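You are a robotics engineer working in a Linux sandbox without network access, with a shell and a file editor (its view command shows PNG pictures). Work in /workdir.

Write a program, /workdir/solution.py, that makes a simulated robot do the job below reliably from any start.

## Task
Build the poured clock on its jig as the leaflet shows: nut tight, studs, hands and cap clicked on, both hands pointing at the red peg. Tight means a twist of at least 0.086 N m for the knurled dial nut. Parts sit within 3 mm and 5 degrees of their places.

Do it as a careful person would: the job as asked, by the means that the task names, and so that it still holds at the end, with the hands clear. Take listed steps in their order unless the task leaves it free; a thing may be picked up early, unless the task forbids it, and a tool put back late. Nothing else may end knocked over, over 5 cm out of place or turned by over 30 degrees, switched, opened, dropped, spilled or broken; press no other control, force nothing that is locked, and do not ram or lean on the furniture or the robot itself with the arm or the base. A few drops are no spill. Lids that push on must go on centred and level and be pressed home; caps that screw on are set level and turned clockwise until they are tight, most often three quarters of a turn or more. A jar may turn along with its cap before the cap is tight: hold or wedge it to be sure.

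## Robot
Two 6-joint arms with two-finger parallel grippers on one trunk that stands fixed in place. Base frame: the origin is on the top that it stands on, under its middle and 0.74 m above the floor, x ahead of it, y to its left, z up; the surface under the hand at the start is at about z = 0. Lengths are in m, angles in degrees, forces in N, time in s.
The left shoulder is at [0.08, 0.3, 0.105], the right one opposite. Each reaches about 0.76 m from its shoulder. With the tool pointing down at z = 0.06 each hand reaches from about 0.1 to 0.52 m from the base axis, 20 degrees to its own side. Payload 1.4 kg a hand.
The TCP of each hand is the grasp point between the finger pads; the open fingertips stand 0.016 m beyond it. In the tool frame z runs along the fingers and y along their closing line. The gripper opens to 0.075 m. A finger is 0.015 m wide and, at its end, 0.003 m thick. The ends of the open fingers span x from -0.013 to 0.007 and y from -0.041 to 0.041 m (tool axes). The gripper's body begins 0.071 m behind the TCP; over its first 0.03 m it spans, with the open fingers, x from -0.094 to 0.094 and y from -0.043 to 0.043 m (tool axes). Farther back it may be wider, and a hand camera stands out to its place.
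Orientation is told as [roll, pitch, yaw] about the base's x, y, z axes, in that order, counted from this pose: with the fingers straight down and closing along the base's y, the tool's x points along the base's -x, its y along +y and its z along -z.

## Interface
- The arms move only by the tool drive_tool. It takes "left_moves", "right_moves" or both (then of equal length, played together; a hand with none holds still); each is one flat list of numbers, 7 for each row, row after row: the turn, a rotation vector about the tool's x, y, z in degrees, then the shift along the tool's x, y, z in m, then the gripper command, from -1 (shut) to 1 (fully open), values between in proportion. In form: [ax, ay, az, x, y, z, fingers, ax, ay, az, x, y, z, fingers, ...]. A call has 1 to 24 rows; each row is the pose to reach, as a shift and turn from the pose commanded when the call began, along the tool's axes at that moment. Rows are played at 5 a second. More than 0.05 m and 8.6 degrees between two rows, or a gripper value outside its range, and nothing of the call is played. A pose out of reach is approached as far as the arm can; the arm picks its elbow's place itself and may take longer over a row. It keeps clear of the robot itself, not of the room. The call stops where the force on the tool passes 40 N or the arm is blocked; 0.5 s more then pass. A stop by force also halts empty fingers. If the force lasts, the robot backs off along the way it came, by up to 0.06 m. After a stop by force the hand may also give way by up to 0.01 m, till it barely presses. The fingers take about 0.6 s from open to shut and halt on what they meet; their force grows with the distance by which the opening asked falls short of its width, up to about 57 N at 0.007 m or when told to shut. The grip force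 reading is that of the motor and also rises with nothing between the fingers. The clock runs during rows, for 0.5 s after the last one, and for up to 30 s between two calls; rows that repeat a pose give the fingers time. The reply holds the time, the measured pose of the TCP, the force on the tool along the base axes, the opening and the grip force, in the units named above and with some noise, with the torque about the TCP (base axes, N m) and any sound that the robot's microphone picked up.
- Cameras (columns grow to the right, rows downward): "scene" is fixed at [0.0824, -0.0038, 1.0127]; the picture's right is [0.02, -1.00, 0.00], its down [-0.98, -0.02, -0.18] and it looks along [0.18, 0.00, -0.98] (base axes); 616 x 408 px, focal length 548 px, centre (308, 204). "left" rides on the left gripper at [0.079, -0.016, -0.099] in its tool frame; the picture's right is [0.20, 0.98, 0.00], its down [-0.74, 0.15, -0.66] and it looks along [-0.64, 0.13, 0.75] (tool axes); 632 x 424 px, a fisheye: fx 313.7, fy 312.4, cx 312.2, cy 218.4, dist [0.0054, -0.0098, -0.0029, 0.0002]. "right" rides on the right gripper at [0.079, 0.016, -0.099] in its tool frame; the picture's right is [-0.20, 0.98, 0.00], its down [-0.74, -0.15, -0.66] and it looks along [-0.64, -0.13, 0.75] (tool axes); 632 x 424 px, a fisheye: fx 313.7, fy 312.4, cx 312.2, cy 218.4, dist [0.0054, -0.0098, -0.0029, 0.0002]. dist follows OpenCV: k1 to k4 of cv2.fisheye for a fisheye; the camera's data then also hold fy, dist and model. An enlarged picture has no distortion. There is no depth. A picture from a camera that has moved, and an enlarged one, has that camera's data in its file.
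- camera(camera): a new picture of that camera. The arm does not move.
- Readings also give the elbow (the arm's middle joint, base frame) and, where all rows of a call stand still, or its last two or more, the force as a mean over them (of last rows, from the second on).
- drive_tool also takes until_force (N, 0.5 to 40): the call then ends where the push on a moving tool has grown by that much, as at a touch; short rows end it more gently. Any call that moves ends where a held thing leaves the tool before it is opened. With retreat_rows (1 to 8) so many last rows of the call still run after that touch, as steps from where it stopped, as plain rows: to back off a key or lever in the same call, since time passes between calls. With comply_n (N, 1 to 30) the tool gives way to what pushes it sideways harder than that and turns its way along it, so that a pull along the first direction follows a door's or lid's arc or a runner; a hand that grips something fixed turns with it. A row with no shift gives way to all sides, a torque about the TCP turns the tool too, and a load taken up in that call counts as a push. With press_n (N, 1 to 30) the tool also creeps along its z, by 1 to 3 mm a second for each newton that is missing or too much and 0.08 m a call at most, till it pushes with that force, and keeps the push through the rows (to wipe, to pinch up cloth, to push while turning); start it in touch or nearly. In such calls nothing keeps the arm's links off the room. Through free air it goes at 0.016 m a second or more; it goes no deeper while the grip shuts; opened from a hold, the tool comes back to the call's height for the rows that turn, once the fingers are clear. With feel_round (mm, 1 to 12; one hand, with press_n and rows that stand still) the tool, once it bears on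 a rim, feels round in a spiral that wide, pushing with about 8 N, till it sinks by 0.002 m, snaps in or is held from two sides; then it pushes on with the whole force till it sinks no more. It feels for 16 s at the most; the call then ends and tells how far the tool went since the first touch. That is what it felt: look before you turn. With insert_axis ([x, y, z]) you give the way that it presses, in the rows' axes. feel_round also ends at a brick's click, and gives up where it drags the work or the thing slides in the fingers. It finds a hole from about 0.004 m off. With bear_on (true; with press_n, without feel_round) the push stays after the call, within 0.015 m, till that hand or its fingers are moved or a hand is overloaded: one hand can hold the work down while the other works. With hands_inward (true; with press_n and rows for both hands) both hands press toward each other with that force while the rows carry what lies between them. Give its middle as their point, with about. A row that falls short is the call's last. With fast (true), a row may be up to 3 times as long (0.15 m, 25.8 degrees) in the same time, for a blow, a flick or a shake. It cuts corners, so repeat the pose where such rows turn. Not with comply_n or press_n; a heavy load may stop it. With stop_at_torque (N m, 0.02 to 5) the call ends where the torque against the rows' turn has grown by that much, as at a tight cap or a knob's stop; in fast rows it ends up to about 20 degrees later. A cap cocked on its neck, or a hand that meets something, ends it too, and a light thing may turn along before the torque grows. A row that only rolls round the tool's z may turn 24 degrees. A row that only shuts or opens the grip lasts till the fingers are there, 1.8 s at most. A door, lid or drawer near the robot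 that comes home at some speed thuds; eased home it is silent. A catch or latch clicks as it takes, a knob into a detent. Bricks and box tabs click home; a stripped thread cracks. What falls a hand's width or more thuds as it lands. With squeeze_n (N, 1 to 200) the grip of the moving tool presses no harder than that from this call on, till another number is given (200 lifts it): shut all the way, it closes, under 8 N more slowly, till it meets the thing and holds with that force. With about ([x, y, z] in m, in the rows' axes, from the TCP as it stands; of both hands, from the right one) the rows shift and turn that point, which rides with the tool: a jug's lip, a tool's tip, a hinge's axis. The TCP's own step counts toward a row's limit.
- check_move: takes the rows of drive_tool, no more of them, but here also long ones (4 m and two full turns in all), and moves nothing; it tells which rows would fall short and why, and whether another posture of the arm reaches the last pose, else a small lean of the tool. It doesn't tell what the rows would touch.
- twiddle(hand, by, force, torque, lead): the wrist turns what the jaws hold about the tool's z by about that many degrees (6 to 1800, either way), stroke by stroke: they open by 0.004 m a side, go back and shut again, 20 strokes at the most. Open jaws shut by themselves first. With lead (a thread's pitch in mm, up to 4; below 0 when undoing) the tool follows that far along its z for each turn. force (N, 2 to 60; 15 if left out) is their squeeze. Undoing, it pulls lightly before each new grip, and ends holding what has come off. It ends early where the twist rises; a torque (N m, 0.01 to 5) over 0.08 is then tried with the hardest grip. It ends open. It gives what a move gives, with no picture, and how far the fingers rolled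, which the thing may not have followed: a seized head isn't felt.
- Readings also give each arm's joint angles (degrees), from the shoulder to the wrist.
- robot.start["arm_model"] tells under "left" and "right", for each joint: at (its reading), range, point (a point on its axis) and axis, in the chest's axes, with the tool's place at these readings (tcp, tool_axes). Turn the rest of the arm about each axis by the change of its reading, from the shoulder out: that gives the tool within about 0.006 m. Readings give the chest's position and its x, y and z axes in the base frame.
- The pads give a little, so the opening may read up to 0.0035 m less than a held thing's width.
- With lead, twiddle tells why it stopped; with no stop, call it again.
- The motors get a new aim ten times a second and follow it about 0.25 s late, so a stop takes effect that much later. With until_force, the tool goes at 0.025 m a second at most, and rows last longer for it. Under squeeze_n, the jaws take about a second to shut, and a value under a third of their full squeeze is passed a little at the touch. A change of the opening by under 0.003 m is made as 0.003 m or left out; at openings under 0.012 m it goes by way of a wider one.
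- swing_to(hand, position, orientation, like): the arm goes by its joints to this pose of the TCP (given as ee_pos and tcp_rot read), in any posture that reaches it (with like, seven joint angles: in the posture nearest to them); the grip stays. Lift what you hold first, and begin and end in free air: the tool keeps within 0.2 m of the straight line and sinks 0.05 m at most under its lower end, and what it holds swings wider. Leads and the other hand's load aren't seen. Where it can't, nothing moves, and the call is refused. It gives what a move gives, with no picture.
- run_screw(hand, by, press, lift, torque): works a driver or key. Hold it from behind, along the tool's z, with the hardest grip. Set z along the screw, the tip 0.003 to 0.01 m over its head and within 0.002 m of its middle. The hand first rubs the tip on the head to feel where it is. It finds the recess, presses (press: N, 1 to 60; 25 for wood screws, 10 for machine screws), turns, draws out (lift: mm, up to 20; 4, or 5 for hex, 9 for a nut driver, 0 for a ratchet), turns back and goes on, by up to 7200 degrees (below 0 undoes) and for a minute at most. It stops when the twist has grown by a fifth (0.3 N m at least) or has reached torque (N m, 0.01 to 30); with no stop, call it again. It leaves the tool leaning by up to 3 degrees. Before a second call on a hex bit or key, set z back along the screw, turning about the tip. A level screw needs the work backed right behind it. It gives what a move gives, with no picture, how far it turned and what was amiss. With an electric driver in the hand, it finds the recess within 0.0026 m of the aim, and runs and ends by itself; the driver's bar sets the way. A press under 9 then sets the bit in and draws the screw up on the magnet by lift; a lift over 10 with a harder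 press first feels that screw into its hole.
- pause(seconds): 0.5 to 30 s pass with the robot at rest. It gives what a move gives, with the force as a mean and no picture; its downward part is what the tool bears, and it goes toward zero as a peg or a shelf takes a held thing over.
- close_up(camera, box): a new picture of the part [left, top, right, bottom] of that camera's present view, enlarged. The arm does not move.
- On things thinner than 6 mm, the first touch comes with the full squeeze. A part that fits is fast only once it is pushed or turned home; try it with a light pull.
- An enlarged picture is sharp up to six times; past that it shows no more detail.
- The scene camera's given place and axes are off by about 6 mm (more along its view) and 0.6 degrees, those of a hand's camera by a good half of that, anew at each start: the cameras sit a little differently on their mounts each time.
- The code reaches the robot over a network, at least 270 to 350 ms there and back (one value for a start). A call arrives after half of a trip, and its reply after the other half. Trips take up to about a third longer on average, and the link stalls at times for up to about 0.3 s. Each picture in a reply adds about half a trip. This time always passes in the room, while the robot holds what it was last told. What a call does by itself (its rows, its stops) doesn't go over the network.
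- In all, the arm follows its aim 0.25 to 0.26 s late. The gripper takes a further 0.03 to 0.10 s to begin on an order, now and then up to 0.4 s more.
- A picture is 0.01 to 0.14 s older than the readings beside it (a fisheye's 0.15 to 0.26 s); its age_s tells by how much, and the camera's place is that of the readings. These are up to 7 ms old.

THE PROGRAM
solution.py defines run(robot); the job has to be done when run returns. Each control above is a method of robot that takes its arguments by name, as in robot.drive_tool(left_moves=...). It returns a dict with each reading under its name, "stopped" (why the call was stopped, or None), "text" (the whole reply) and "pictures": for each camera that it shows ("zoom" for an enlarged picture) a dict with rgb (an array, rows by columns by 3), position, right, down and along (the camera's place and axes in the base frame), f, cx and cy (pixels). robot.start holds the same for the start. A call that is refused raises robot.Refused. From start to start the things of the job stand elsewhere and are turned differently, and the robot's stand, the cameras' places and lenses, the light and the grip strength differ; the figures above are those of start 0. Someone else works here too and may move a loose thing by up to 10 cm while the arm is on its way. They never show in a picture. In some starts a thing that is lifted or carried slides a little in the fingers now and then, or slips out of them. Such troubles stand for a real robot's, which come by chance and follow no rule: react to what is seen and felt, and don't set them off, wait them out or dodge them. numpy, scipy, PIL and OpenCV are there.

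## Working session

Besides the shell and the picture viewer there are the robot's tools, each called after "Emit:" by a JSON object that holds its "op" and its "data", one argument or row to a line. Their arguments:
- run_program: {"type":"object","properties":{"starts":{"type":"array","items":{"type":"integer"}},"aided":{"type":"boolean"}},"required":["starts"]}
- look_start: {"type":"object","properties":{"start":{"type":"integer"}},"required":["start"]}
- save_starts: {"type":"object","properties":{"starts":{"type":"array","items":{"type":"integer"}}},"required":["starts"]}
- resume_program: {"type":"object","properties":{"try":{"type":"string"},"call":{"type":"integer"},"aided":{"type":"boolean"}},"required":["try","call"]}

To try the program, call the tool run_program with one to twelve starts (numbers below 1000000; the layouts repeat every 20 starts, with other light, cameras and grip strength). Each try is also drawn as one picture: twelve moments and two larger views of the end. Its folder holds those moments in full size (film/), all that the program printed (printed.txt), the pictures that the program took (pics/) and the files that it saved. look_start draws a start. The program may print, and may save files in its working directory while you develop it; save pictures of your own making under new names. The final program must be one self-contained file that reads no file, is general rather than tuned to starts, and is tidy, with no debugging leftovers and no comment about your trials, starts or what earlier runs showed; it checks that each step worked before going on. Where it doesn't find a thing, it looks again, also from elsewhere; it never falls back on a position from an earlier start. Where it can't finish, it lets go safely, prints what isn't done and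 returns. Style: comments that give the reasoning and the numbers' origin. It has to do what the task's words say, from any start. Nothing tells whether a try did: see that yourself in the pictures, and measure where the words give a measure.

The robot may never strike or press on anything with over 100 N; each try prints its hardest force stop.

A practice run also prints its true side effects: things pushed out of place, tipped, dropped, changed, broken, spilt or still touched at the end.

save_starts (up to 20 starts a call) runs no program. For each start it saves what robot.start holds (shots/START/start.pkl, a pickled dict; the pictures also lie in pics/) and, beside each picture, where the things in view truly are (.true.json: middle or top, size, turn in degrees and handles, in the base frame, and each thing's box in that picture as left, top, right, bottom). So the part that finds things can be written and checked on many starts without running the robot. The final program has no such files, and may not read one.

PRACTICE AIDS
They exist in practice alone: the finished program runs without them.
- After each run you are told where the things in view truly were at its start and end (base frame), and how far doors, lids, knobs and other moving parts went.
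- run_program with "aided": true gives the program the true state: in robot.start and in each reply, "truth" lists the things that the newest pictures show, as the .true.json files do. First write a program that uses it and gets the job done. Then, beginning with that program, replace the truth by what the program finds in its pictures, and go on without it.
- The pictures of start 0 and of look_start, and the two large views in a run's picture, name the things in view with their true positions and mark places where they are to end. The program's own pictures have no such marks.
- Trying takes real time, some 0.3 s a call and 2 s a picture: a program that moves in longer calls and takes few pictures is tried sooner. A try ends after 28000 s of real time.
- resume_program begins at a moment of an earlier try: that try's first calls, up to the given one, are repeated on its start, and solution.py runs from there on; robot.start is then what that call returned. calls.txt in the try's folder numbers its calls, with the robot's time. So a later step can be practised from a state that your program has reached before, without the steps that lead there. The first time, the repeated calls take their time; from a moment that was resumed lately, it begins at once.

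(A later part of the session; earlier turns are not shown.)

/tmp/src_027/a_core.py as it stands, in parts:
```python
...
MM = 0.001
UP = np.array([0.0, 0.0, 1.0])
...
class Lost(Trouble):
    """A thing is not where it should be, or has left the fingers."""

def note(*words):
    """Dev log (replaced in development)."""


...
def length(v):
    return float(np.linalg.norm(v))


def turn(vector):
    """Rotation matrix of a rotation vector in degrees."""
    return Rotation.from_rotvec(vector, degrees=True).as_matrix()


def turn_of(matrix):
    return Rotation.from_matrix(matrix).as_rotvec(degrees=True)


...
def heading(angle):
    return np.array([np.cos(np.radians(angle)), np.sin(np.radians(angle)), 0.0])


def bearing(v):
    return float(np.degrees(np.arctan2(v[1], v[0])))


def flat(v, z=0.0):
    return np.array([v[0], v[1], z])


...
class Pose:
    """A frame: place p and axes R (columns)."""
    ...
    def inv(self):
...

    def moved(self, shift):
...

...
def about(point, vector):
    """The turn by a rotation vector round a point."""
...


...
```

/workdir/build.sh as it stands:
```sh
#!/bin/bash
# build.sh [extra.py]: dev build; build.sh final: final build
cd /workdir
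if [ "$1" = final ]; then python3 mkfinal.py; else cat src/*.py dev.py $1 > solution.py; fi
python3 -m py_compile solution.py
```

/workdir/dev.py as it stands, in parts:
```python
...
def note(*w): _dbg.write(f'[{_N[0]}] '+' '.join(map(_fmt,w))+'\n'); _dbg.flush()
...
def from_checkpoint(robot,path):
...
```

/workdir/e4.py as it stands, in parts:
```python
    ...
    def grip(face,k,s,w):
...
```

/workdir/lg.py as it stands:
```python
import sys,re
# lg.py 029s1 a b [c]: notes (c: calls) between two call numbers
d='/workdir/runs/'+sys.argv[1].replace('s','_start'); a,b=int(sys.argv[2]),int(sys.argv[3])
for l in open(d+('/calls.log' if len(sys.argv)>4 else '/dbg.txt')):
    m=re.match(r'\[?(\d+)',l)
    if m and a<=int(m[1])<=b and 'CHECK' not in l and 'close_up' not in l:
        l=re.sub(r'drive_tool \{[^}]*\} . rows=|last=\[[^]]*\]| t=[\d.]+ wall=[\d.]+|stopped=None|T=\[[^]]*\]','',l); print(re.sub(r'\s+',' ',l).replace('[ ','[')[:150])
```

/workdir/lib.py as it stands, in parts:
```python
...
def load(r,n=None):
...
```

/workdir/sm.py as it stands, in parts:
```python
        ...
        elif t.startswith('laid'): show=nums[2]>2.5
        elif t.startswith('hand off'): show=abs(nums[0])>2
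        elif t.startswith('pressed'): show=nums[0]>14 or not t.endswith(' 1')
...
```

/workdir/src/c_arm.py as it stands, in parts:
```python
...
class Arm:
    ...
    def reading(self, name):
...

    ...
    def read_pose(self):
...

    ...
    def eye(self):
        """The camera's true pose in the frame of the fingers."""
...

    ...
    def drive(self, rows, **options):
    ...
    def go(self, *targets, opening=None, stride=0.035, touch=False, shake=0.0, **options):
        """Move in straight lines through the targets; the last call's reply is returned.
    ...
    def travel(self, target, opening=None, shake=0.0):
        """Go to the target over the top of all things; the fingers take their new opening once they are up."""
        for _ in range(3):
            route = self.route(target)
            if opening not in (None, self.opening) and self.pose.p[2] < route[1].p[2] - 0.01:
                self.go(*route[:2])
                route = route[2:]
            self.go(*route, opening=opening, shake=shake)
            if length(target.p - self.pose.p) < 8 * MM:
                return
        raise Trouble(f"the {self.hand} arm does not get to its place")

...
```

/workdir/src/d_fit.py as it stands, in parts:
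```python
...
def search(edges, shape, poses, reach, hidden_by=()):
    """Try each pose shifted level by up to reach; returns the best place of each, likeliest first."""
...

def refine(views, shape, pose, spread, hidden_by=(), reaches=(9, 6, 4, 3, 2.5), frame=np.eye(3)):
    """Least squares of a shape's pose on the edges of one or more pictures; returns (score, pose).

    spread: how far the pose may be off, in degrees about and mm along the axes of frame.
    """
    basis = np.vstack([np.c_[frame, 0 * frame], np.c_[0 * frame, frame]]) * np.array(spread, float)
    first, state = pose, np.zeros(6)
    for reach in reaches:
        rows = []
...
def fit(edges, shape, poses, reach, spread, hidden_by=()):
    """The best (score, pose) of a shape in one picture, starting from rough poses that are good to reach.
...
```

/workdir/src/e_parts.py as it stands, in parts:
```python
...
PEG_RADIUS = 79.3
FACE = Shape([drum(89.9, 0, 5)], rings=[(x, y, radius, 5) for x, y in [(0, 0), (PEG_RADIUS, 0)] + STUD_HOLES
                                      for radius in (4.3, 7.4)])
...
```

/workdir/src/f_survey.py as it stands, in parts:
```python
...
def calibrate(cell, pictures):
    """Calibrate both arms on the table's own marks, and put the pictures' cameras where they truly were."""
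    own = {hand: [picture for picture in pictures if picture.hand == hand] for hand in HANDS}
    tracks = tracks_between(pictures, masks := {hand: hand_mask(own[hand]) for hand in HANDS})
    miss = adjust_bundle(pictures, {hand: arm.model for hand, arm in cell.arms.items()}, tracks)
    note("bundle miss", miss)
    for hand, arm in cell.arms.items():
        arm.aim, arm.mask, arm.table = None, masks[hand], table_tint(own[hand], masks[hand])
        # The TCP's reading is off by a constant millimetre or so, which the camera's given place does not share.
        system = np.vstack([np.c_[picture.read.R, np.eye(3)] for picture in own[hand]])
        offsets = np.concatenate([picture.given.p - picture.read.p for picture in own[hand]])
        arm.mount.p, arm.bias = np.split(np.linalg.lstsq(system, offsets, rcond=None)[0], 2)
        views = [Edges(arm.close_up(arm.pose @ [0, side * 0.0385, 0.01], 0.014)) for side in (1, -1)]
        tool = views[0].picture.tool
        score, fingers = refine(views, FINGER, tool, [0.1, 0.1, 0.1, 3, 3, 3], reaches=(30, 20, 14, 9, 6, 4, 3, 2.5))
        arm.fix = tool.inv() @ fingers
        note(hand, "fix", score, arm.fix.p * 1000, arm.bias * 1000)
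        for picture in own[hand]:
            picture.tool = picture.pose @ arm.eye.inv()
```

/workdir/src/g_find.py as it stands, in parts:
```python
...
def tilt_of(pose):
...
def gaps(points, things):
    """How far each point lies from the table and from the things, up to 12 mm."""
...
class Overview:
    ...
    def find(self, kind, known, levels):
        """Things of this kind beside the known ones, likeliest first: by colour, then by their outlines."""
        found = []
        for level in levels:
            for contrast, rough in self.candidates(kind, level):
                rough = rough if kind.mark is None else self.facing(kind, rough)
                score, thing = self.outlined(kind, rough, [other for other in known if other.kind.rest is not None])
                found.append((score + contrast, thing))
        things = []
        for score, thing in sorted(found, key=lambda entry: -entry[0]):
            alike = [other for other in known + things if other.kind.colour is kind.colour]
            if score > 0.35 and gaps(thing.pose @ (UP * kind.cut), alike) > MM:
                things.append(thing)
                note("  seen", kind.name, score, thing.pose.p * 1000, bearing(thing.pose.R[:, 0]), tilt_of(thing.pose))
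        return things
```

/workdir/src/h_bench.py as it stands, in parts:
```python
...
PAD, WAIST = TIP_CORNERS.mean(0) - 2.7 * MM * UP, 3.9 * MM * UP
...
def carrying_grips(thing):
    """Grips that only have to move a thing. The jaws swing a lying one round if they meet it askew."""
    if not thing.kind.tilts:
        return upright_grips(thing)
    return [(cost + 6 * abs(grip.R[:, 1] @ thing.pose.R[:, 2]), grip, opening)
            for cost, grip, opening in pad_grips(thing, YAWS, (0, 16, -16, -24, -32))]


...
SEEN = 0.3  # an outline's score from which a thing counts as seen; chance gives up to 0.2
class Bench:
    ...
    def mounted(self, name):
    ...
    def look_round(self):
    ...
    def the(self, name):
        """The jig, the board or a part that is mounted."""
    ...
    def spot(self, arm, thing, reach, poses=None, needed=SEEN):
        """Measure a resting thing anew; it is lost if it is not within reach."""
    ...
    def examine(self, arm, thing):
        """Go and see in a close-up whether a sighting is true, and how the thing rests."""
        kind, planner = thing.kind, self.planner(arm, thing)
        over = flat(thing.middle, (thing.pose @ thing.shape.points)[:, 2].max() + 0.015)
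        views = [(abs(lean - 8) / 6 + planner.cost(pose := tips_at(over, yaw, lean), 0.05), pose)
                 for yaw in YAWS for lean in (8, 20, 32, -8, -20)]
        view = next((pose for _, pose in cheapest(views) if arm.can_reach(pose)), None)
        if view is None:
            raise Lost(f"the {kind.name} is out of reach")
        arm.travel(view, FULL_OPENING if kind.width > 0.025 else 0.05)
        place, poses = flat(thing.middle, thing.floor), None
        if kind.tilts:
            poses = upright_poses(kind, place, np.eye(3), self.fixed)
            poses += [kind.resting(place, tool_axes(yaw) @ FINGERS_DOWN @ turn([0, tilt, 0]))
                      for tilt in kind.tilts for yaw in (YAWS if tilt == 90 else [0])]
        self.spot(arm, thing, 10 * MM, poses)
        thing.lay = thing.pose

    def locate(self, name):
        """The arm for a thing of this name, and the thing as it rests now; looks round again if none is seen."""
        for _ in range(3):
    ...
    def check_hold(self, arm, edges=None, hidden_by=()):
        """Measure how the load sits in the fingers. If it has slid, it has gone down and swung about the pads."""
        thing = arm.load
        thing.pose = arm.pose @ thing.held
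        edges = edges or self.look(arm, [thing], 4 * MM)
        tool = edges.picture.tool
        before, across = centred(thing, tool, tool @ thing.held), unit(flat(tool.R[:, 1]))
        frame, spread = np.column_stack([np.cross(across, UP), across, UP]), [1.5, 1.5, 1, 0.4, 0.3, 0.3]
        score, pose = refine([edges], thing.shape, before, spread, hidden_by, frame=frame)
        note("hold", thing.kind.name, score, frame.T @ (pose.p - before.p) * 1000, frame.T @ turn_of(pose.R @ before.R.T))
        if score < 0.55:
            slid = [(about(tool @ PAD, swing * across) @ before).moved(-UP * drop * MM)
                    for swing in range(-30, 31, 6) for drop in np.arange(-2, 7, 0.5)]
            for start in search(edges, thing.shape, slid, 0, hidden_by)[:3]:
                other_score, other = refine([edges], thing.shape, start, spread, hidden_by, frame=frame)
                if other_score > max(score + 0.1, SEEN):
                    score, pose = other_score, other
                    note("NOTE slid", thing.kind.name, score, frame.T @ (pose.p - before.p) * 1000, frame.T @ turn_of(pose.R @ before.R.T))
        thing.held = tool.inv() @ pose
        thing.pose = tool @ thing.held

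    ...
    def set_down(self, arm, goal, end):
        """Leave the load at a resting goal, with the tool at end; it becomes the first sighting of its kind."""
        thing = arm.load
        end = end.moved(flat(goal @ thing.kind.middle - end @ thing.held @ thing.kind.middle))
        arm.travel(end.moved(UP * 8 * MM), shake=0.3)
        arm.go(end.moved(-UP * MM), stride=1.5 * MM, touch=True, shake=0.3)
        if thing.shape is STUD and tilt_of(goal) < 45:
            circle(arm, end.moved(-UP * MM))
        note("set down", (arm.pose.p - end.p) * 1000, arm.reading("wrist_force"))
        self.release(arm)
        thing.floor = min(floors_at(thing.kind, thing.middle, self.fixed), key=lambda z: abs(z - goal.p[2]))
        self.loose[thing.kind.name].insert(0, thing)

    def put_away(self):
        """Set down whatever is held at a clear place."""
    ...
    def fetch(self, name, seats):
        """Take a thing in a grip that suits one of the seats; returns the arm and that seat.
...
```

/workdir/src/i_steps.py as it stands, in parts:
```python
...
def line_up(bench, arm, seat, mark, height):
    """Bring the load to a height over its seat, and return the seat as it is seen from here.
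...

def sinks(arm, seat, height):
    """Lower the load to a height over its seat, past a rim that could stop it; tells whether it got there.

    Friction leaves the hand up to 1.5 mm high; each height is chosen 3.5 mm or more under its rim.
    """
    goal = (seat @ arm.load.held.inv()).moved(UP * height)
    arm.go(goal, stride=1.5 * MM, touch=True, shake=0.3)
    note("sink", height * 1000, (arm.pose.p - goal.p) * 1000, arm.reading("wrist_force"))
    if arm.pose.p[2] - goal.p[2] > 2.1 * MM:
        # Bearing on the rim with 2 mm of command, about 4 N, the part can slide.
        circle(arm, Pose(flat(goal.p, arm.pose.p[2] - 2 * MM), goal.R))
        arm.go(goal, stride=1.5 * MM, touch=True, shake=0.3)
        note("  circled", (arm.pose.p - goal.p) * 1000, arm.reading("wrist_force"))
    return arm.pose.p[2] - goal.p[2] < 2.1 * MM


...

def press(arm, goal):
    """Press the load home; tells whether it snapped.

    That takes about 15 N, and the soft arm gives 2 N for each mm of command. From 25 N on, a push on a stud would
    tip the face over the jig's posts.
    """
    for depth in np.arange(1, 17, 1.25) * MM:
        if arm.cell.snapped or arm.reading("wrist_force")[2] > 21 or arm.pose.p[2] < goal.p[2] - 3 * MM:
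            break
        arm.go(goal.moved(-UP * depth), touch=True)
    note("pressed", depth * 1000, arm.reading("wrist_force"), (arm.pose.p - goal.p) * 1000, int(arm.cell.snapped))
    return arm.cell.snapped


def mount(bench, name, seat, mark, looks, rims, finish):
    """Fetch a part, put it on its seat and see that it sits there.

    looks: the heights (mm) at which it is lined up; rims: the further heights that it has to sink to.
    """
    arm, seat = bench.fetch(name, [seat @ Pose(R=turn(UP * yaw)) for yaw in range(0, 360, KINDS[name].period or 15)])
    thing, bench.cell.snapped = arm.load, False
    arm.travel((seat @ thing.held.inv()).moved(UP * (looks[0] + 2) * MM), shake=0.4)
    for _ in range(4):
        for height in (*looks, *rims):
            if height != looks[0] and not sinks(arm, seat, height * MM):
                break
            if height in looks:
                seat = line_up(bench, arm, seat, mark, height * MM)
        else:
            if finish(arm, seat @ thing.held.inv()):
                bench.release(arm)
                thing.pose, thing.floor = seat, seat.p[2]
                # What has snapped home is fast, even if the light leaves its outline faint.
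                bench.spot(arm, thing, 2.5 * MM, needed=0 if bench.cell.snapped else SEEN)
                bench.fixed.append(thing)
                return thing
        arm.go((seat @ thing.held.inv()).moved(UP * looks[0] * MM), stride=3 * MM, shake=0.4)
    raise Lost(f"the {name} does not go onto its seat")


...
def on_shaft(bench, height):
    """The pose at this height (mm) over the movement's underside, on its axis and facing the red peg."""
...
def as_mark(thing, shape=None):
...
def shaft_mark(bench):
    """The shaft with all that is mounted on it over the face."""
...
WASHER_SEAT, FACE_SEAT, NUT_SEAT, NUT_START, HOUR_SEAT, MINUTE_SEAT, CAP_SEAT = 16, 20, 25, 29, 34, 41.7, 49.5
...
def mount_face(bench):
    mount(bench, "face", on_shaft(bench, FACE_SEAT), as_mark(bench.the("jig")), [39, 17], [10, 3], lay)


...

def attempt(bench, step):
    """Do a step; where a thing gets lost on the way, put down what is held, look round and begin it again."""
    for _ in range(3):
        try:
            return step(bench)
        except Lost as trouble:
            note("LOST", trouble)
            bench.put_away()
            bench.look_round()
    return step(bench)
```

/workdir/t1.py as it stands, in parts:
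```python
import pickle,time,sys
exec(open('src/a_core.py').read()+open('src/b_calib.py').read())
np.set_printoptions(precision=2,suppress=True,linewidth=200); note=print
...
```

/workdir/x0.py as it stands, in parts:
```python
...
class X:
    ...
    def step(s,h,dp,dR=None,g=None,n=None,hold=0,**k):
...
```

```bash
cd /workdir && python3 - <<'E'
p='src/h_bench.py'; s=open(p).read()
old=s[s.index("        if score < 0.55:\n            slid"):s.index("        thing.held = tool.inv() @ pose")]
new='''        if score < 0.68:
            slid = [(about(tool @ PAD, swing * across) @ before).moved(-UP * drop * MM)
                    for swing in range(-30, 31, 6) for drop in np.arange(-2, 7, 0.5)]
            fits = [refine([edges], thing.shape, start, spread, hidden_by, frame=frame)
                    for start in search(edges, thing.shape, slid, 0, hidden_by)[:3]]
            if thing.shape is FACE:  # it also sags, and a degree moves its rim by 2 mm
                fits.append(refine([edges], FACE, before, [3, 3, 2, 1, 1, 3], hidden_by, FAR_REACHES, frame))
            other_score, other = max(fits, key=lambda entry: entry[0], default=(0, pose))
            if other_score > max(score + 0.1, SEEN):
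                score, pose = other_score, other
                note("NOTE slid", thing.kind.name, score, frame.T @ (pose.p - before.p) * 1000, frame.T @ turn_of(pose.R @ before.R.T))
'''
s=s.replace(old,new)
s=s.replace('''        self.loose[thing.kind.name].insert(0, thing)
''','''        if not thing.kind.tilts:
            thing.pose = Pose(flat(thing.pose.p, thing.floor), turn(UP * bearing(thing.pose.R[:, 0])))
        self.loose[thing.kind.name].insert(0, thing)
''')
s=s.replace('''        self.spot(arm, thing, 10 * MM, poses)
        thing.lay = thing.pose
''','''        self.spot(arm, thing, 10 * MM, poses)
        if any(length(flat(other.middle - thing.middle)) < 0.7 * kind.width for other in self.mounted(kind.name)):
            raise Lost(f"that {kind.name} is mounted already")
        thing.lay = thing.pose
''')
open(p,'w').write(s)
p='src/d_fit.py'; s=open(p).read()
s=s.replace('''def refine(views, shape, pose, spread, hidden_by=(), reaches=(9, 6, 4, 3, 2.5), frame=np.eye(3)):''','''FAR_REACHES = (40, 30, 20, 14, 9, 6, 4, 3, 2.5)  # pixels within which an edge is sought, round after round


def refine(views, shape, pose, spread, hidden_by=(), reaches=FAR_REACHES[4:], frame=np.eye(3)):''')
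open(p,'w').write(s)
p='src/f_survey.py'; s=open(p).read()
s=s.replace("reaches=(30, 20, 14, 9, 6, 4, 3, 2.5))","reaches=FAR_REACHES[1:])")
open(p,'w').write(s)
E
grep -h CHECKPOINT runs/029_start17/dbg.txt | tr '\n' ' '
cat > e30.py <<'E'
def star(arm,pose,r,stride,ways):
    z0=arm.pose.p[2]
    for i,w in enumerate(ways):
        arm.go(pose.moved(heading(w)*r),pose.moved(-heading(w)*r),stride=stride,touch=True)
        if z0-arm.pose.p[2]>1.2*MM: break
    return i+1
def run(robot):
  try:
    bench=from_checkpoint(robot,'/workdir/runs/029_start17/ck10.pkl')
    seat=on_shaft(bench,MINUTE_SEAT); mark=shaft_mark(bench)
    arm,seat=bench.fetch('minute hand',[seat]); thing=arm.load
    arm.travel((seat@thing.held.inv()).moved(UP*17.5*MM),shake=.4)
    seat=line_up(bench,arm,seat,mark,15.5*MM); sinks(arm,seat,9.5*MM); seat=line_up(bench,arm,seat,mark,9.5*MM)
    G=seat@thing.held.inv()
    for method in ('star1','star.5','feel'):
      for off in [(0,0),(1,0),(-1,0),(0,1),(0,-1),(-.7,.7),(.7,-.7)]:
        g=G.moved(np.r_[off,0]*MM)
        arm.go(g.moved(UP*9*MM),stride=2*MM,touch=True,shake=.3); arm.go(g.moved(UP*2.5*MM),stride=1.5*MM,touch=True,shake=.3)
        z=(arm.pose.p[2]-G.p[2])*1000; F=arm.reading('wrist_force'); k=0
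        if z>4.6:
            P=Pose(flat(g.p,arm.pose.p[2]-2*MM),g.R)
            if method=='star1': k=star(arm,P,2.5*MM,1*MM,(0,90,45,135,20,110))
            elif method=='star.5': k=star(arm,P,2.5*MM,.5*MM,(0,90,45,135,20,110))
            else:
                arm.go(P,touch=True); ax=arm.read_pose.R.T@-UP
                k=arm.drive(([0.]*6+[arm.fingers])*3,press_n=3,feel_round=3,insert_axis=[float(v) for v in ax]); k=[l for l in k['text'].split('\n') if 'felt' in l or 'sank' in l or 'touch' in l]; arm.aim=None
            arm.go(g.moved(UP*2.5*MM),stride=1.5*MM,touch=True,shake=.3)
        note('X',method,off,z,F[2],k,(arm.pose.p[2]-G.p[2])*1000,bench.cell.snapped)
        if bench.cell.snapped: return
  except Exception: note('FAILED',_tb.format_exc()[-900:])
E
./build.sh e30.py
```

```text
[72] CHECKPOINT 0 72 [96] CHECKPOINT 1 96 [130] CHECKPOINT 2 130 [260] CHECKPOINT 3 260 [294] CHECKPOINT 4 294 [379] CHECKPOINT 5 379 [418] CHECKPOINT 6 418 [458] CHECKPOINT 7 458 [489] CHECKPOINT 8 489 [521] CHECKPOINT 9 521 [557] CHECKPOINT 10 557 [737] CHECKPOINT 11 737 
```

Emit:
{"op": "resume_program", "data": {
  "try": "029_start17",
  "call": 557
}}

```text
start 17: the program ran to its end; ended at 1519 s after 28 calls; force stops 0; side effects: ck minute is still touched; picture: runs/030_start17/film.png
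truly, at the start (base frame, m): clock jig middle [0.312, -0.003, 0.023], turned -90.0 degrees; clock movement middle [0.365, -0.417, 0.032], turned -113.0 degrees; rubber washer middle [0.307, -0.253, 0.018], turned -90.0 degrees; poured clock face middle [0.283, 0.213, 0.034], turned -97.0 degrees; knurled dial nut middle [0.273, -0.324, 0.013], turned -132.0 degrees; hour stud middle [0.247, -0.158, 0.02], turned -90.0 degrees; hour stud middle [0.247, -0.2, 0.02], turned -90.0 degrees; hour stud middle [0.247, -0.242, 0.02], turned -90.0 degrees; hour stud middle [0.247, -0.284, 0.02], turned -90.0 degrees; short hour hand middle [0.391, -0.253, 0.02], turned -90.0 degrees; long minute hand middle [0.377, -0.308, 0.02], turned -90.0 degrees; centre cap middle [0.272, -0.405, 0.005], turned 56.0 degrees; clock parts board middle [0.327, -0.253, 0.011], turned -90.0 degrees; clock face board middle [0.283, 0.213, 0.016], turned -97.0 degrees; purple t-shirt middle [0.568, 0.397, 0.035], its own corners (two of the hem, then the upper outer ends) [[0.649, 0.392, 0.002], [0.573, 0.374, 0.001], [0.552, 0.495, 0.001], [0.629, 0.324, 0.003]], the middle of its top edge [0.476, 0.45, 0.002], 17% lying open; pair of blue shorts middle [0.583, -0.434, 0.034], its own corners (two of the hem, then the upper outer ends) [[0.629, -0.444, 0.001], [0.62, -0.315, 0.001], [0.516, -0.316, 0.006], [0.49, -0.464, 0.002]], the middle of its top edge [0.563, -0.358, 0.001], 18% lying open
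truly, at the end (base frame, m): clock jig middle [0.312, -0.003, 0.023], turned -90.0 degrees; clock movement middle [0.313, -0.003, 0.045], turned 0.0 degrees; poured clock face middle [0.312, -0.004, 0.04], turned -90.0 degrees; knurled dial nut middle [0.313, -0.003, 0.047], turned -108.0 degrees; hour stud middle [0.312, -0.064, 0.046], turned -89.0 degrees; hour stud middle [0.252, -0.003, 0.046], turned -57.0 degrees; hour stud middle [0.312, 0.056, 0.046], turned -43.0 degrees; hour stud middle [0.372, -0.004, 0.046], turned -32.0 degrees; short hour hand middle [0.332, -0.004, 0.056], turned -92.0 degrees; long minute hand middle [0.343, -0.004, 0.066], turned -91.0 degrees; centre cap middle [0.272, -0.405, 0.005], turned 56.0 degrees; clock face board middle [0.283, 0.213, 0.016], turned -97.0 degrees; clock leaflet middle [0.575, -0.039, 0.133], turned -90.0 degrees; clock parts board middle [0.327, -0.253, 0.011], turned -90.0 degrees; purple t-shirt middle [0.568, 0.397, 0.035], its own corners (two of the hem, then the upper outer ends) [[0.649, 0.392, 0.002], [0.573, 0.374, 0.001], [0.552, 0.495, 0.001], [0.629, 0.324, 0.003]], the middle of its top edge [0.476, 0.45, 0.002], 17% lying open
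```

```bash
cd /workdir && grep -E ' X |FAILED|line up|Error' runs/030_start17/dbg.txt | cut -c1-150; tail -5 runs/030_start17/calls.log | cut -c1-250
```

```text
[575] line up 0.71 [314.4  -3.3  59.7] [  3.8  -2.4 -17.4] [-0.1 -0.8 -0. ]
[577] line up 0.74 [314.6  -3.3  59.7] [  1.2   1.  -14.5] [ 0.6  0.7 -0.1]
[579] line up 0.73 [315.1  -3.9  59.7] [  0.4  -0.1 -15.5] [-0.1  0.2  0.3]
[582] line up 0.78 [314.7  -3.5  59.7] [ 0.6  0.9 -8.9] [ 0.3 -0.4 -0.1]
[585] X star1 (0, 0) 2.34 -1.30 0 2.34 True
581 drive_tool {} r rows=15 last=[ 0.2  0.2  0.   2.6 -1.2  6.2 -1. ] -> p=[311.4  -4.1  86.5] z=[ 15.2  -1.1 -55.2] F=[2.4 3.1 0.7] T=[-0.  0.  0.] w=13.9 gf=44.0 t=1506.2 wall=2.6 stopped=None 
582 close_up {'camera': 'right', 'box': [238, 113, 395, 270]} t=None wall=1.1 stopped=None 
583 drive_tool {} r rows=15 last=[ 0.  -0.  -0.   0.4  0.4 -0.  -1. ] -> p=[311.8  -3.6  86.7] z=[ 15.3  -1.  -55.2] F=[-1.1 -1.4 -1.7] T=[0. 0. 0.] w=13.9 gf=43.7 t=1510.7 wall=2.9 stopped=None 
584 drive_tool {} r rows=15 last=[-0.1 -0.2  0.   0.   0.1  0.3 -1. ] -> p=[311.4  -3.   85.8] z=[ 15.5  -0.8 -55.2] F=[2.5 1.4 0.1] T=[0.  0.1 0. ] w=13.9 gf=44.0 t=1514.5 wall=2.1 stopped=None 
585 drive_tool {} r rows=15 last=[-0.   0.   0.   2.  -0.6  6.1 -1. ] -> p=[311.5  -2.8  79.9] z=[ 15.5  -0.7 -55.2] F=[-1.3 -2.7 -1.3] T=[0. 0. 0.] w=13.9 gf=43.5 t=1518.4 wall=3.1 stopped=None 
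```

```bash
cd /workdir && sed -i "s/    seat=on_shaft(bench,MINUTE_SEAT); mark/    bench.cell.snapped=False; seat=on_shaft(bench,MINUTE_SEAT); mark/" e30.py && ./build.sh e30.py
```

```text
(no output)
```

Emit:
{"op": "resume_program", "data": {
  "try": "029_start17",
  "call": 557
}}

```text
start 17: the program ran to its end; ended at 1743 s after 88 calls; force stops 0; side effects: ck minute is still touched; picture: runs/031_start17/film.png
truly, at the start (base frame, m): clock jig middle [0.312, -0.003, 0.023], turned -90.0 degrees; clock movement middle [0.365, -0.417, 0.032], turned -113.0 degrees; rubber washer middle [0.307, -0.253, 0.018], turned -90.0 degrees; poured clock face middle [0.283, 0.213, 0.034], turned -97.0 degrees; knurled dial nut middle [0.273, -0.324, 0.013], turned -132.0 degrees; hour stud middle [0.247, -0.158, 0.02], turned -90.0 degrees; hour stud middle [0.247, -0.2, 0.02], turned -90.0 degrees; hour stud middle [0.247, -0.242, 0.02], turned -90.0 degrees; hour stud middle [0.247, -0.284, 0.02], turned -90.0 degrees; short hour hand middle [0.391, -0.253, 0.02], turned -90.0 degrees; long minute hand middle [0.377, -0.308, 0.02], turned -90.0 degrees; centre cap middle [0.272, -0.405, 0.005], turned 56.0 degrees; clock parts board middle [0.327, -0.253, 0.011], turned -90.0 degrees; clock face board middle [0.283, 0.213, 0.016], turned -97.0 degrees; purple t-shirt middle [0.568, 0.397, 0.035], its own corners (two of the hem, then the upper outer ends) [[0.649, 0.392, 0.002], [0.573, 0.374, 0.001], [0.552, 0.495, 0.001], [0.629, 0.324, 0.003]], the middle of its top edge [0.476, 0.45, 0.002], 17% lying open; pair of blue shorts middle [0.583, -0.434, 0.034], its own corners (two of the hem, then the upper outer ends)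 [[0.629, -0.444, 0.001], [0.62, -0.315, 0.001], [0.516, -0.316, 0.006], [0.49, -0.464, 0.002]], the middle of its top edge [0.563, -0.358, 0.001], 18% lying open
truly, at the end (base frame, m): clock jig middle [0.312, -0.003, 0.023], turned -90.0 degrees; clock movement middle [0.312, -0.003, 0.045], turned 0.0 degrees; poured clock face middle [0.312, -0.004, 0.04], turned -90.0 degrees; knurled dial nut middle [0.312, -0.003, 0.047], turned -108.0 degrees; hour stud middle [0.312, -0.064, 0.046], turned -89.0 degrees; hour stud middle [0.252, -0.004, 0.046], turned -57.0 degrees; hour stud middle [0.312, 0.056, 0.046], turned -43.0 degrees; hour stud middle [0.372, -0.004, 0.046], turned -31.0 degrees; short hour hand middle [0.331, -0.004, 0.056], turned -92.0 degrees; long minute hand middle [0.343, -0.004, 0.065], turned -91.0 degrees; centre cap middle [0.272, -0.405, 0.005], turned 56.0 degrees; clock face board middle [0.283, 0.213, 0.016], turned -97.0 degrees; clock leaflet middle [0.575, -0.039, 0.133], turned -90.0 degrees; clock parts board middle [0.327, -0.253, 0.011], turned -90.0 degrees; purple t-shirt middle [0.568, 0.397, 0.035], its own corners (two of the hem, then the upper outer ends) [[0.649, 0.392, 0.002], [0.573, 0.374, 0.001], [0.552, 0.495, 0.001], [0.629, 0.324, 0.003]], the middle of its top edge [0.476, 0.45, 0.002], 17% lying open
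```

```bash
cd /workdir && grep -E ' X |FAILED|Error' runs/031_start17/dbg.txt | cut -c1-260
```

```text
[583] X star1 (0, 0) 2.48 -0.30 0 2.48 False
[585] X star1 (1, 0) 2.87 -1.30 0 2.87 False
[587] X star1 (-1, 0) 2.56 1.10 0 2.56 False
[596] X star1 (0, 1) 6.44 6.70 6 6.53 False
[601] X star1 (0, -1) 6.66 10.30 2 2.49 False
[603] X star1 (-0.7, 0.7) 2.91 2.00 0 2.91 False
[607] X star1 (0.7, -0.7) 6.71 6.60 1 3.43 False
[609] X star.5 (0, 0) 2.79 1.20 0 2.79 False
[611] X star.5 (1, 0) 3.19 -0.50 0 3.19 False
[613] X star.5 (-1, 0) 2.47 -1.40 0 2.47 False
[615] X star.5 (0, 1) 3.21 -0.30 0 3.21 False
[617] X star.5 (0, -1) 3.71 -1.80 0 3.71 False
[626] X star.5 (-0.7, 0.7) 6.31 12.40 6 6.60 False
[628] X star.5 (0.7, -0.7) 3.14 -1.00 0 3.14 False
[633] X feel (0, 0) 6.80 8.50 ['the right tool went since the first touch: [0.0006, 0.0013, -0.0061]', 'stopped in row 3 (right hand): it sank and bears again, or is held from two sides; the commanded pose is now the measured one'] 1.74 False
[635] X feel (1, 0) 1.56 0.90 0 1.56 False
[637] X feel (-1, 0) 1.63 -0.50 0 1.63 False
[639] X feel (0, 1) 2.18 -1.00 0 2.18 False
[641] X feel (0, -1) 2.16 -0.60 0 2.16 False
[643] X feel (-0.7, 0.7) 2.15 -1.50 0 2.15 False
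[645] X feel (0.7, -0.7) 1.83 -0.50 0 1.83 False
```

```bash
cd /workdir && python3 - <<'E'
s=open('e30.py').read()
s=s.replace("for method in ('star1','star.5','feel'):","for method in (3,2,1,'hop'):")
s=s.replace("[(0,0),(1,0),(-1,0),(0,1),(0,-1),(-.7,.7),(.7,-.7)]","[(1.5,0),(-1.5,0),(0,1.5),(0,-1.5),(-1.1,1.1),(1.1,-1.1),(1.1,1.1),(-1.1,-1.1)]")
s=s.replace("arm.go(g.moved(UP*9*MM),stride=2*MM,touch=True,shake=.3); arm.go(g.moved(UP*2.5*MM),stride=1.5*MM,touch=True,shake=.3)","arm.aim=None; arm.go(g.moved(UP*9*MM),stride=2*MM,touch=True,shake=.3); arm.go(g.moved(UP*2.5*MM),stride=1.5*MM,touch=True)")
s=s.replace("if method=='star1': k=star(arm,P,2.5*MM,1*MM,(0,90,45,135,20,110))\n            elif method=='star.5': k=star(arm,P,2.5*MM,.5*MM,(0,90,45,135,20,110))",
"""if method=='hop':
                for k in range(1,7):
                    o=heading(137*k)*MM*.8
                    arm.go(g.moved(UP*8.5*MM+o),stride=3*MM,touch=True); arm.go(g.moved(UP*2.5*MM+o),stride=1*MM,touch=True,shake=.3)
                    if arm.pose.p[2]-G.p[2]<4.6*MM: break""")
s=s.replace("feel_round=3","feel_round=method").replace("k=[l for l in k['text'].split('\\n') if 'felt' in l or 'sank' in l or 'touch' in l]","k=[l[-32:] if 'touch' in l else l[30:60] for l in k['text'].split('\\n') if 'stopped' in l or 'touch' in l]")
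s=s.replace("        note('X',method","        if z>4.6: note('X',method")
open('e30.py','w').write(s)
E
./build.sh e30.py
```

```text
(no output)
```

Emit:
{"op": "resume_program", "data": {
  "try": "029_start17",
  "call": 557
}}

```text
start 17: the program ran to its end; ended at 1921 s after 127 calls; force stops 0; side effects: ck minute is still touched; picture: runs/032_start17/film.png
truly, at the start (base frame, m): clock jig middle [0.312, -0.003, 0.023], turned -90.0 degrees; clock movement middle [0.365, -0.417, 0.032], turned -113.0 degrees; rubber washer middle [0.307, -0.253, 0.018], turned -90.0 degrees; poured clock face middle [0.283, 0.213, 0.034], turned -97.0 degrees; knurled dial nut middle [0.273, -0.324, 0.013], turned -132.0 degrees; hour stud middle [0.247, -0.158, 0.02], turned -90.0 degrees; hour stud middle [0.247, -0.2, 0.02], turned -90.0 degrees; hour stud middle [0.247, -0.242, 0.02], turned -90.0 degrees; hour stud middle [0.247, -0.284, 0.02], turned -90.0 degrees; short hour hand middle [0.391, -0.253, 0.02], turned -90.0 degrees; long minute hand middle [0.377, -0.308, 0.02], turned -90.0 degrees; centre cap middle [0.272, -0.405, 0.005], turned 56.0 degrees; clock parts board middle [0.327, -0.253, 0.011], turned -90.0 degrees; clock face board middle [0.283, 0.213, 0.016], turned -97.0 degrees; purple t-shirt middle [0.568, 0.397, 0.035], its own corners (two of the hem, then the upper outer ends) [[0.649, 0.392, 0.002], [0.573, 0.374, 0.001], [0.552, 0.495, 0.001], [0.629, 0.324, 0.003]], the middle of its top edge [0.476, 0.45, 0.002], 17% lying open; pair of blue shorts middle [0.583, -0.434, 0.034], its own corners (two of the hem, then the upper outer ends) [[0.629, -0.444, 0.001], [0.62, -0.315, 0.001], [0.516,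 -0.316, 0.006], [0.49, -0.464, 0.002]], the middle of its top edge [0.563, -0.358, 0.001], 18% lying open
truly, at the end (base frame, m): clock jig middle [0.312, -0.003, 0.023], turned -90.0 degrees; clock movement middle [0.313, -0.003, 0.045], turned 0.0 degrees; poured clock face middle [0.313, -0.003, 0.04], turned -90.0 degrees; knurled dial nut middle [0.313, -0.003, 0.047], turned -107.0 degrees; hour stud middle [0.313, -0.063, 0.046], turned -88.0 degrees; hour stud middle [0.253, -0.003, 0.046], turned -57.0 degrees; hour stud middle [0.312, 0.057, 0.046], turned -43.0 degrees; hour stud middle [0.373, -0.003, 0.046], turned -31.0 degrees; short hour hand middle [0.332, -0.003, 0.056], turned -92.0 degrees; long minute hand middle [0.343, -0.003, 0.063], turned -91.0 degrees; centre cap middle [0.272, -0.405, 0.005], turned 56.0 degrees; clock face board middle [0.283, 0.213, 0.016], turned -97.0 degrees; clock leaflet middle [0.575, -0.039, 0.133], turned -90.0 degrees; clock parts board middle [0.327, -0.253, 0.011], turned -90.0 degrees; purple t-shirt middle [0.568, 0.397, 0.035], its own corners (two of the hem, then the upper outer ends) [[0.649, 0.392, 0.002], [0.573, 0.374, 0.001], [0.552, 0.495, 0.001], [0.629, 0.324, 0.003]], the middle of its top edge [0.476, 0.45, 0.002], 17% lying open
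```

```bash
cd /workdir && grep -E ' X |FAILED|Error' runs/032_start17/dbg.txt | cut -c1-160
```

```text
[588] X 3 (1.5, 0) 6.48 11.00 ['uch: [-0.0025, -0.0002, -0.0062]', ' it sank and bears again, or i'] 1.78 False
[595] X 3 (0, 1.5) 6.25 11.10 ['uch: [-0.0026, -0.0016, -0.0062]', ' it sank and bears again, or i'] 1.92 False
[600] X 3 (0, -1.5) 6.48 12.60 ['t touch: [-0.0014, 0.0, -0.0061]', ' it sank and bears again, or i'] 1.71 False
[607] X 3 (1.1, -1.1) 6.50 9.00 ['uch: [-0.0023, -0.0009, -0.0061]', ' it sank and bears again, or i'] 1.74 False
[616] X 2 (1.5, 0) 6.65 10.80 ['st touch: [0.0002, -0.0002, 0.0]'] 6.40 False
[621] X 2 (-1.5, 0) 5.18 14.90 ['first touch: [-0.0001, 0.0, 0.0]'] 6.01 False
[626] X 2 (0, 1.5) 5.36 19.60 ['ouch: [-0.0023, 0.0006, -0.0059]', ' it sank and bears again, or i'] 1.88 False
[631] X 2 (0, -1.5) 6.76 10.30 ['first touch: [-0.0002, 0.0, 0.0]'] 5.86 False
[636] X 2 (-1.1, 1.1) 4.74 20.00 ['ouch: [-0.0023, 0.0006, -0.0061]', ' it sank and bears again, or i'] 1.64 False
[643] X 2 (1.1, 1.1) 6.57 10.00 [' first touch: [0.0001, 0.0, 0.0]'] 5.92 False
[648] X 2 (-1.1, -1.1) 5.29 17.20 ['uch: [-0.0015, -0.0018, -0.0061]', ' it sank and bears again, or i'] 2.58 False
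[657] X 1 (0, 1.5) 6.45 12.30 ['st touch: [-0.0001, 0.0001, 0.0]'] 6.16 False
[662] X 1 (0, -1.5) 5.00 14.80 ['ouch: [-0.0015, -0.0016, -0.006]', ' it sank and bears again, or i'] 1.44 False
[667] X 1 (-1.1, 1.1) 6.65 8.80 ['first touch: [0.0, -0.0001, 0.0]'] 5.96 False
[672] X 1 (1.1, -1.1) 5.29 17.50 ['t touch: [-0.0001, -0.0001, 0.0]'] 5.50 False
```

```bash
cd /workdir
python3 lg.py 029s17 612 712 | grep -v 'seen cap' | cut -c1-120; grep -h 'stopped=[^N]' runs/029_start{9,7}/calls.log | grep -v stop_at_torque | sed -E 's/last=\[[^]]*\]//; s/ +/ /g' | cut -c1-260
```

```text
[612] circled [-0.4 -1.2 7.9] [-3.7 -3.9 19.4] 
[613] LOST the minute hand does not go onto its seat 
[618] set down [0.1 -0.3 0.4] [0.8 2.2 5.3] 
[691] seen minute hand 0.56 [313.3 0.7 43. ] -8.22 0.00 
[691] seen minute hand 0.40 [138.6 -31.9 0. ] 74.21 0.00 
[691] seen minute hand 0.39 [381.8 15. 43. ] 177.29 0.00 
[694] spot minute hand -0.03 [314.3 3.9 43. ] 0.00 [0.9 3.1 0. ] 
[697] spot minute hand 0.55 [131.5 -38.3 0. ] 0.00 [-7. -6.4 0. ] 
[699] plan minute hand 0.57 (131,-41,20 y75 l16) 27.00 (309,-1,79 y-1 l16) 
[702] spot minute hand 0.93 [130.3 -41.5 0. ] 0.00 [-1.3 -3.2 0. ] 
[704] miss [0.1 0.5 -0.7] 
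[705] width 13.90 
[706] spot minute hand 0.86 [131. -40.6 -0. ] 0.00 [0.3 1. -0. ] 
[708] hold minute hand 0.90 [0. -0.1 0.1] [0.3 -0.7 0.3] 
[711] hold minute hand 0.84 [-0.3 -0.1 -0.1] [0.1 1.4 0. ] 
[711] line up 0.72 [314.5 -3.6 59.7] [3. -1.8 -17.7] [-0.2 -1.5 -0.2] 
608 drive_tool {} r rows=22 -> p=[306.2 -58.4 110.4] z=[ 17.6 18.9 -51.2] F=[1.5 2.2 0.5] T=[-0.1 0. 0. ] w=0.0 gf=27.4 t=1577.4 wall=1.0 stopped=stopped in row 5 (right hand): the held thing left the tool; the commanded pose is now the measured one ['stopped 
703 drive_tool {} r rows=16 -> p=[ 251.7 -199. 48.7] z=[ 15.9 8.1 -54.4] F=[-2.5 0.9 16. ] T=[-0.1 -0.1 0. ] w=12.5 gf=42.6 t=1843.1 wall=2.4 stopped=stopped in row 10 (right hand): the force on the tool passed its limit at 46 N (the readings are from after th
704 drive_tool {} r rows=23 -> p=[ 252.8 -198.8 48.6] z=[ 15.6 8. -54.6] F=[-2.6 0.2 15.7] T=[-0.1 -0.1 0. ] w=12.5 gf=42.8 t=1844.5 wall=1.0 stopped=stopped in row 3 (right hand): the force on the tool passed its limit at 46 N (the readings are from after the
115 drive_tool {} r rows=24 -> p=[ 288.6 -189.7 103.7] z=[ 14.6 5.4 -55.1] F=[ 0. -0.1 -0.5] T=[ 0. -0. 0.] w=0.0 gf=14.0 t=338.1 wall=1.8 stopped=stopped in row 8 (right hand): the held thing left the tool; the commanded pose is now the measured one ['heard: 
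929 drive_tool {} r rows=2 -> p=[214.7 -33.6 60.3] z=[-11.2 -19.7 -52.6] F=[2.8 3.7 4.5] T=[ 0.1 -0.1 0. ] w=12.5 gf=40.1 t=2467.3 wall=1.8 stopped=stopped in row 2 (right hand): the force on the tool passed its limit at 40 N (the readings are from after the s
```

```bash
cd /workdir && python3 - <<'E'
def sub(p,old,new):
    s=open(p).read(); assert s.count(old)==1,(p,old,s.count(old)); open(p,'w').write(s.replace(old,new))
sub('src/a_core.py','''def note(*words):''','''class Stuck(Trouble):
    """A part does not go onto its seat from this grip."""


def note(*words):''')
sub('src/g_find.py','''            if score > 0.35 and gaps(thing.pose @ (UP * kind.cut), alike) > MM:''','''            column = thing.pose @ (UP * kind.cut) + np.outer(np.arange(1, 20, 2) * MM, UP)
            if score > 0.35 and gaps(column, alike).min() > MM:''')
sub('src/c_arm.py','''            self.go(*route, opening=opening, shake=shake)
            if length''','''            if "force" in (self.go(*route, opening=opening, shake=shake)["stopped"] or ""):
                raise Lost(f"something is in the way of the {self.hand} hand")
            if length''')
p='src/i_steps.py'; s=open(p).read()
old=s[s.index("def sinks("):s.index("def press(")]
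new='''def feel_round(arm, pose):
    """The robot's own search, for a hub whose bore has caught the shaft: circling only drags that round the shaft."""
    arm.go(pose, touch=True)
    arm.drive(([0.0] * 6 + [arm.fingers]) * 3, press_n=3, feel_round=3, insert_axis=(-UP @ arm.read_pose.R).tolist())
    arm.aim = None


def sinks(arm, seat, height, searches):
    """Lower the load to a height over its seat, past a rim that could stop it; tells whether it got there.

    Friction leaves the hand up to 1.5 mm high; each height is chosen 3.5 mm or more under its rim.
    """
    goal = (seat @ arm.load.held.inv()).moved(UP * height)
    for seek in (None, *searches):
        if seek:  # bearing on the rim with 2 mm of command, about 4 N, the part can slide
            seek(arm, Pose(flat(goal.p, arm.pose.p[2] - 2 * MM), goal.R))
        arm.go(goal, stride=1.5 * MM, touch=True, shake=0.3)
        note("  circled " + seek.__name__ if seek else "sink", height * 1000, (arm.pose.p - goal.p) * 1000, arm.reading("wrist_force"))
        if arm.pose.p[2] - goal.p[2] < 2.1 * MM:
            return True
    return False


def lay(bench, arm, goal):
    """Set the load down; past its last rim nothing can hold it up."""
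    arm.go(goal.moved(-UP * 0.5 * MM), stride=1.5 * MM, touch=True, shake=0.3)
    note("laid", (arm.pose.p - goal.p) * 1000, arm.reading("wrist_force"))
    return True


def lay_face(bench, arm, goal):
    """The pinch lets the face tilt, so its peg hole can be left on the peg's tip, 8 mm up: then it is swung to and fro."""
    face = arm.load
    seat = goal @ face.held
    for swing in (0, 2, -2, 4, -4):
        lay(bench, arm, about(seat.p, UP * swing) @ goal)
        bench.check_hold(arm)
        note("face flat", face.pose.p * 1000, tilt_of(face.pose), (face.pose @ [PEG_RADIUS * MM, 0, 0])[2] * 1000)
        if max(face.pose.p[2], (face.pose @ [PEG_RADIUS * MM, 0, 0])[2]) < seat.p[2] + 4 * MM:
            return True
    return False


'''
s=s.replace(old,new)
s=s.replace("def press(arm, goal):","def press(bench, arm, goal):").replace("arm.cell.snapped","bench.cell.snapped")
s=s.replace('''    for _ in range(4):
        for height in (*looks, *rims):
            if height != looks[0] and not sinks(arm, seat, height * MM):''','''    # Only a part that is held for pressing stays put in the fingers under the 8 N of the robot's own search.
    searches = [circle] if finish is not press else [feel_round] if thing.kind.period else [circle, feel_round]
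    for _ in range(3):
        for height in (*looks, *rims):
            if height != looks[0] and not sinks(arm, seat, height * MM, searches):''')
s=s.replace("if finish(arm, seat @ thing.held.inv()):","if finish(bench, arm, seat @ thing.held.inv()):")
s=s.replace('raise Lost(f"the {name} does not go onto its seat")','raise Stuck(f"the {name} does not go onto its seat")')
s=s.replace('as_mark(bench.the("jig")), [39, 17], [10, 3], lay)','as_mark(bench.the("jig")), [39], [17, 10, 3], lay_face)')
old=s[s.index("def attempt("):]
new='''def attempt(bench, step):
    """Do a step; where it goes wrong, put down what is held and begin it again."""
    for _ in range(3):
        try:
            return step(bench)
        except (Lost, Stuck) as trouble:
            note("LOST", trouble)
            bench.put_away()
            if isinstance(trouble, Lost):
                bench.look_round()
    return step(bench)
'''
s=s.replace(old,new)
open(p,'w').write(s)
sub('sm.py',"elif t.startswith('hand off')","elif t.startswith('face flat'): show=nums[3]>1.5 or nums[4]>40\n        elif t.startswith('hand off')")
E
./build.sh full.py
```

```text
(no output)
```

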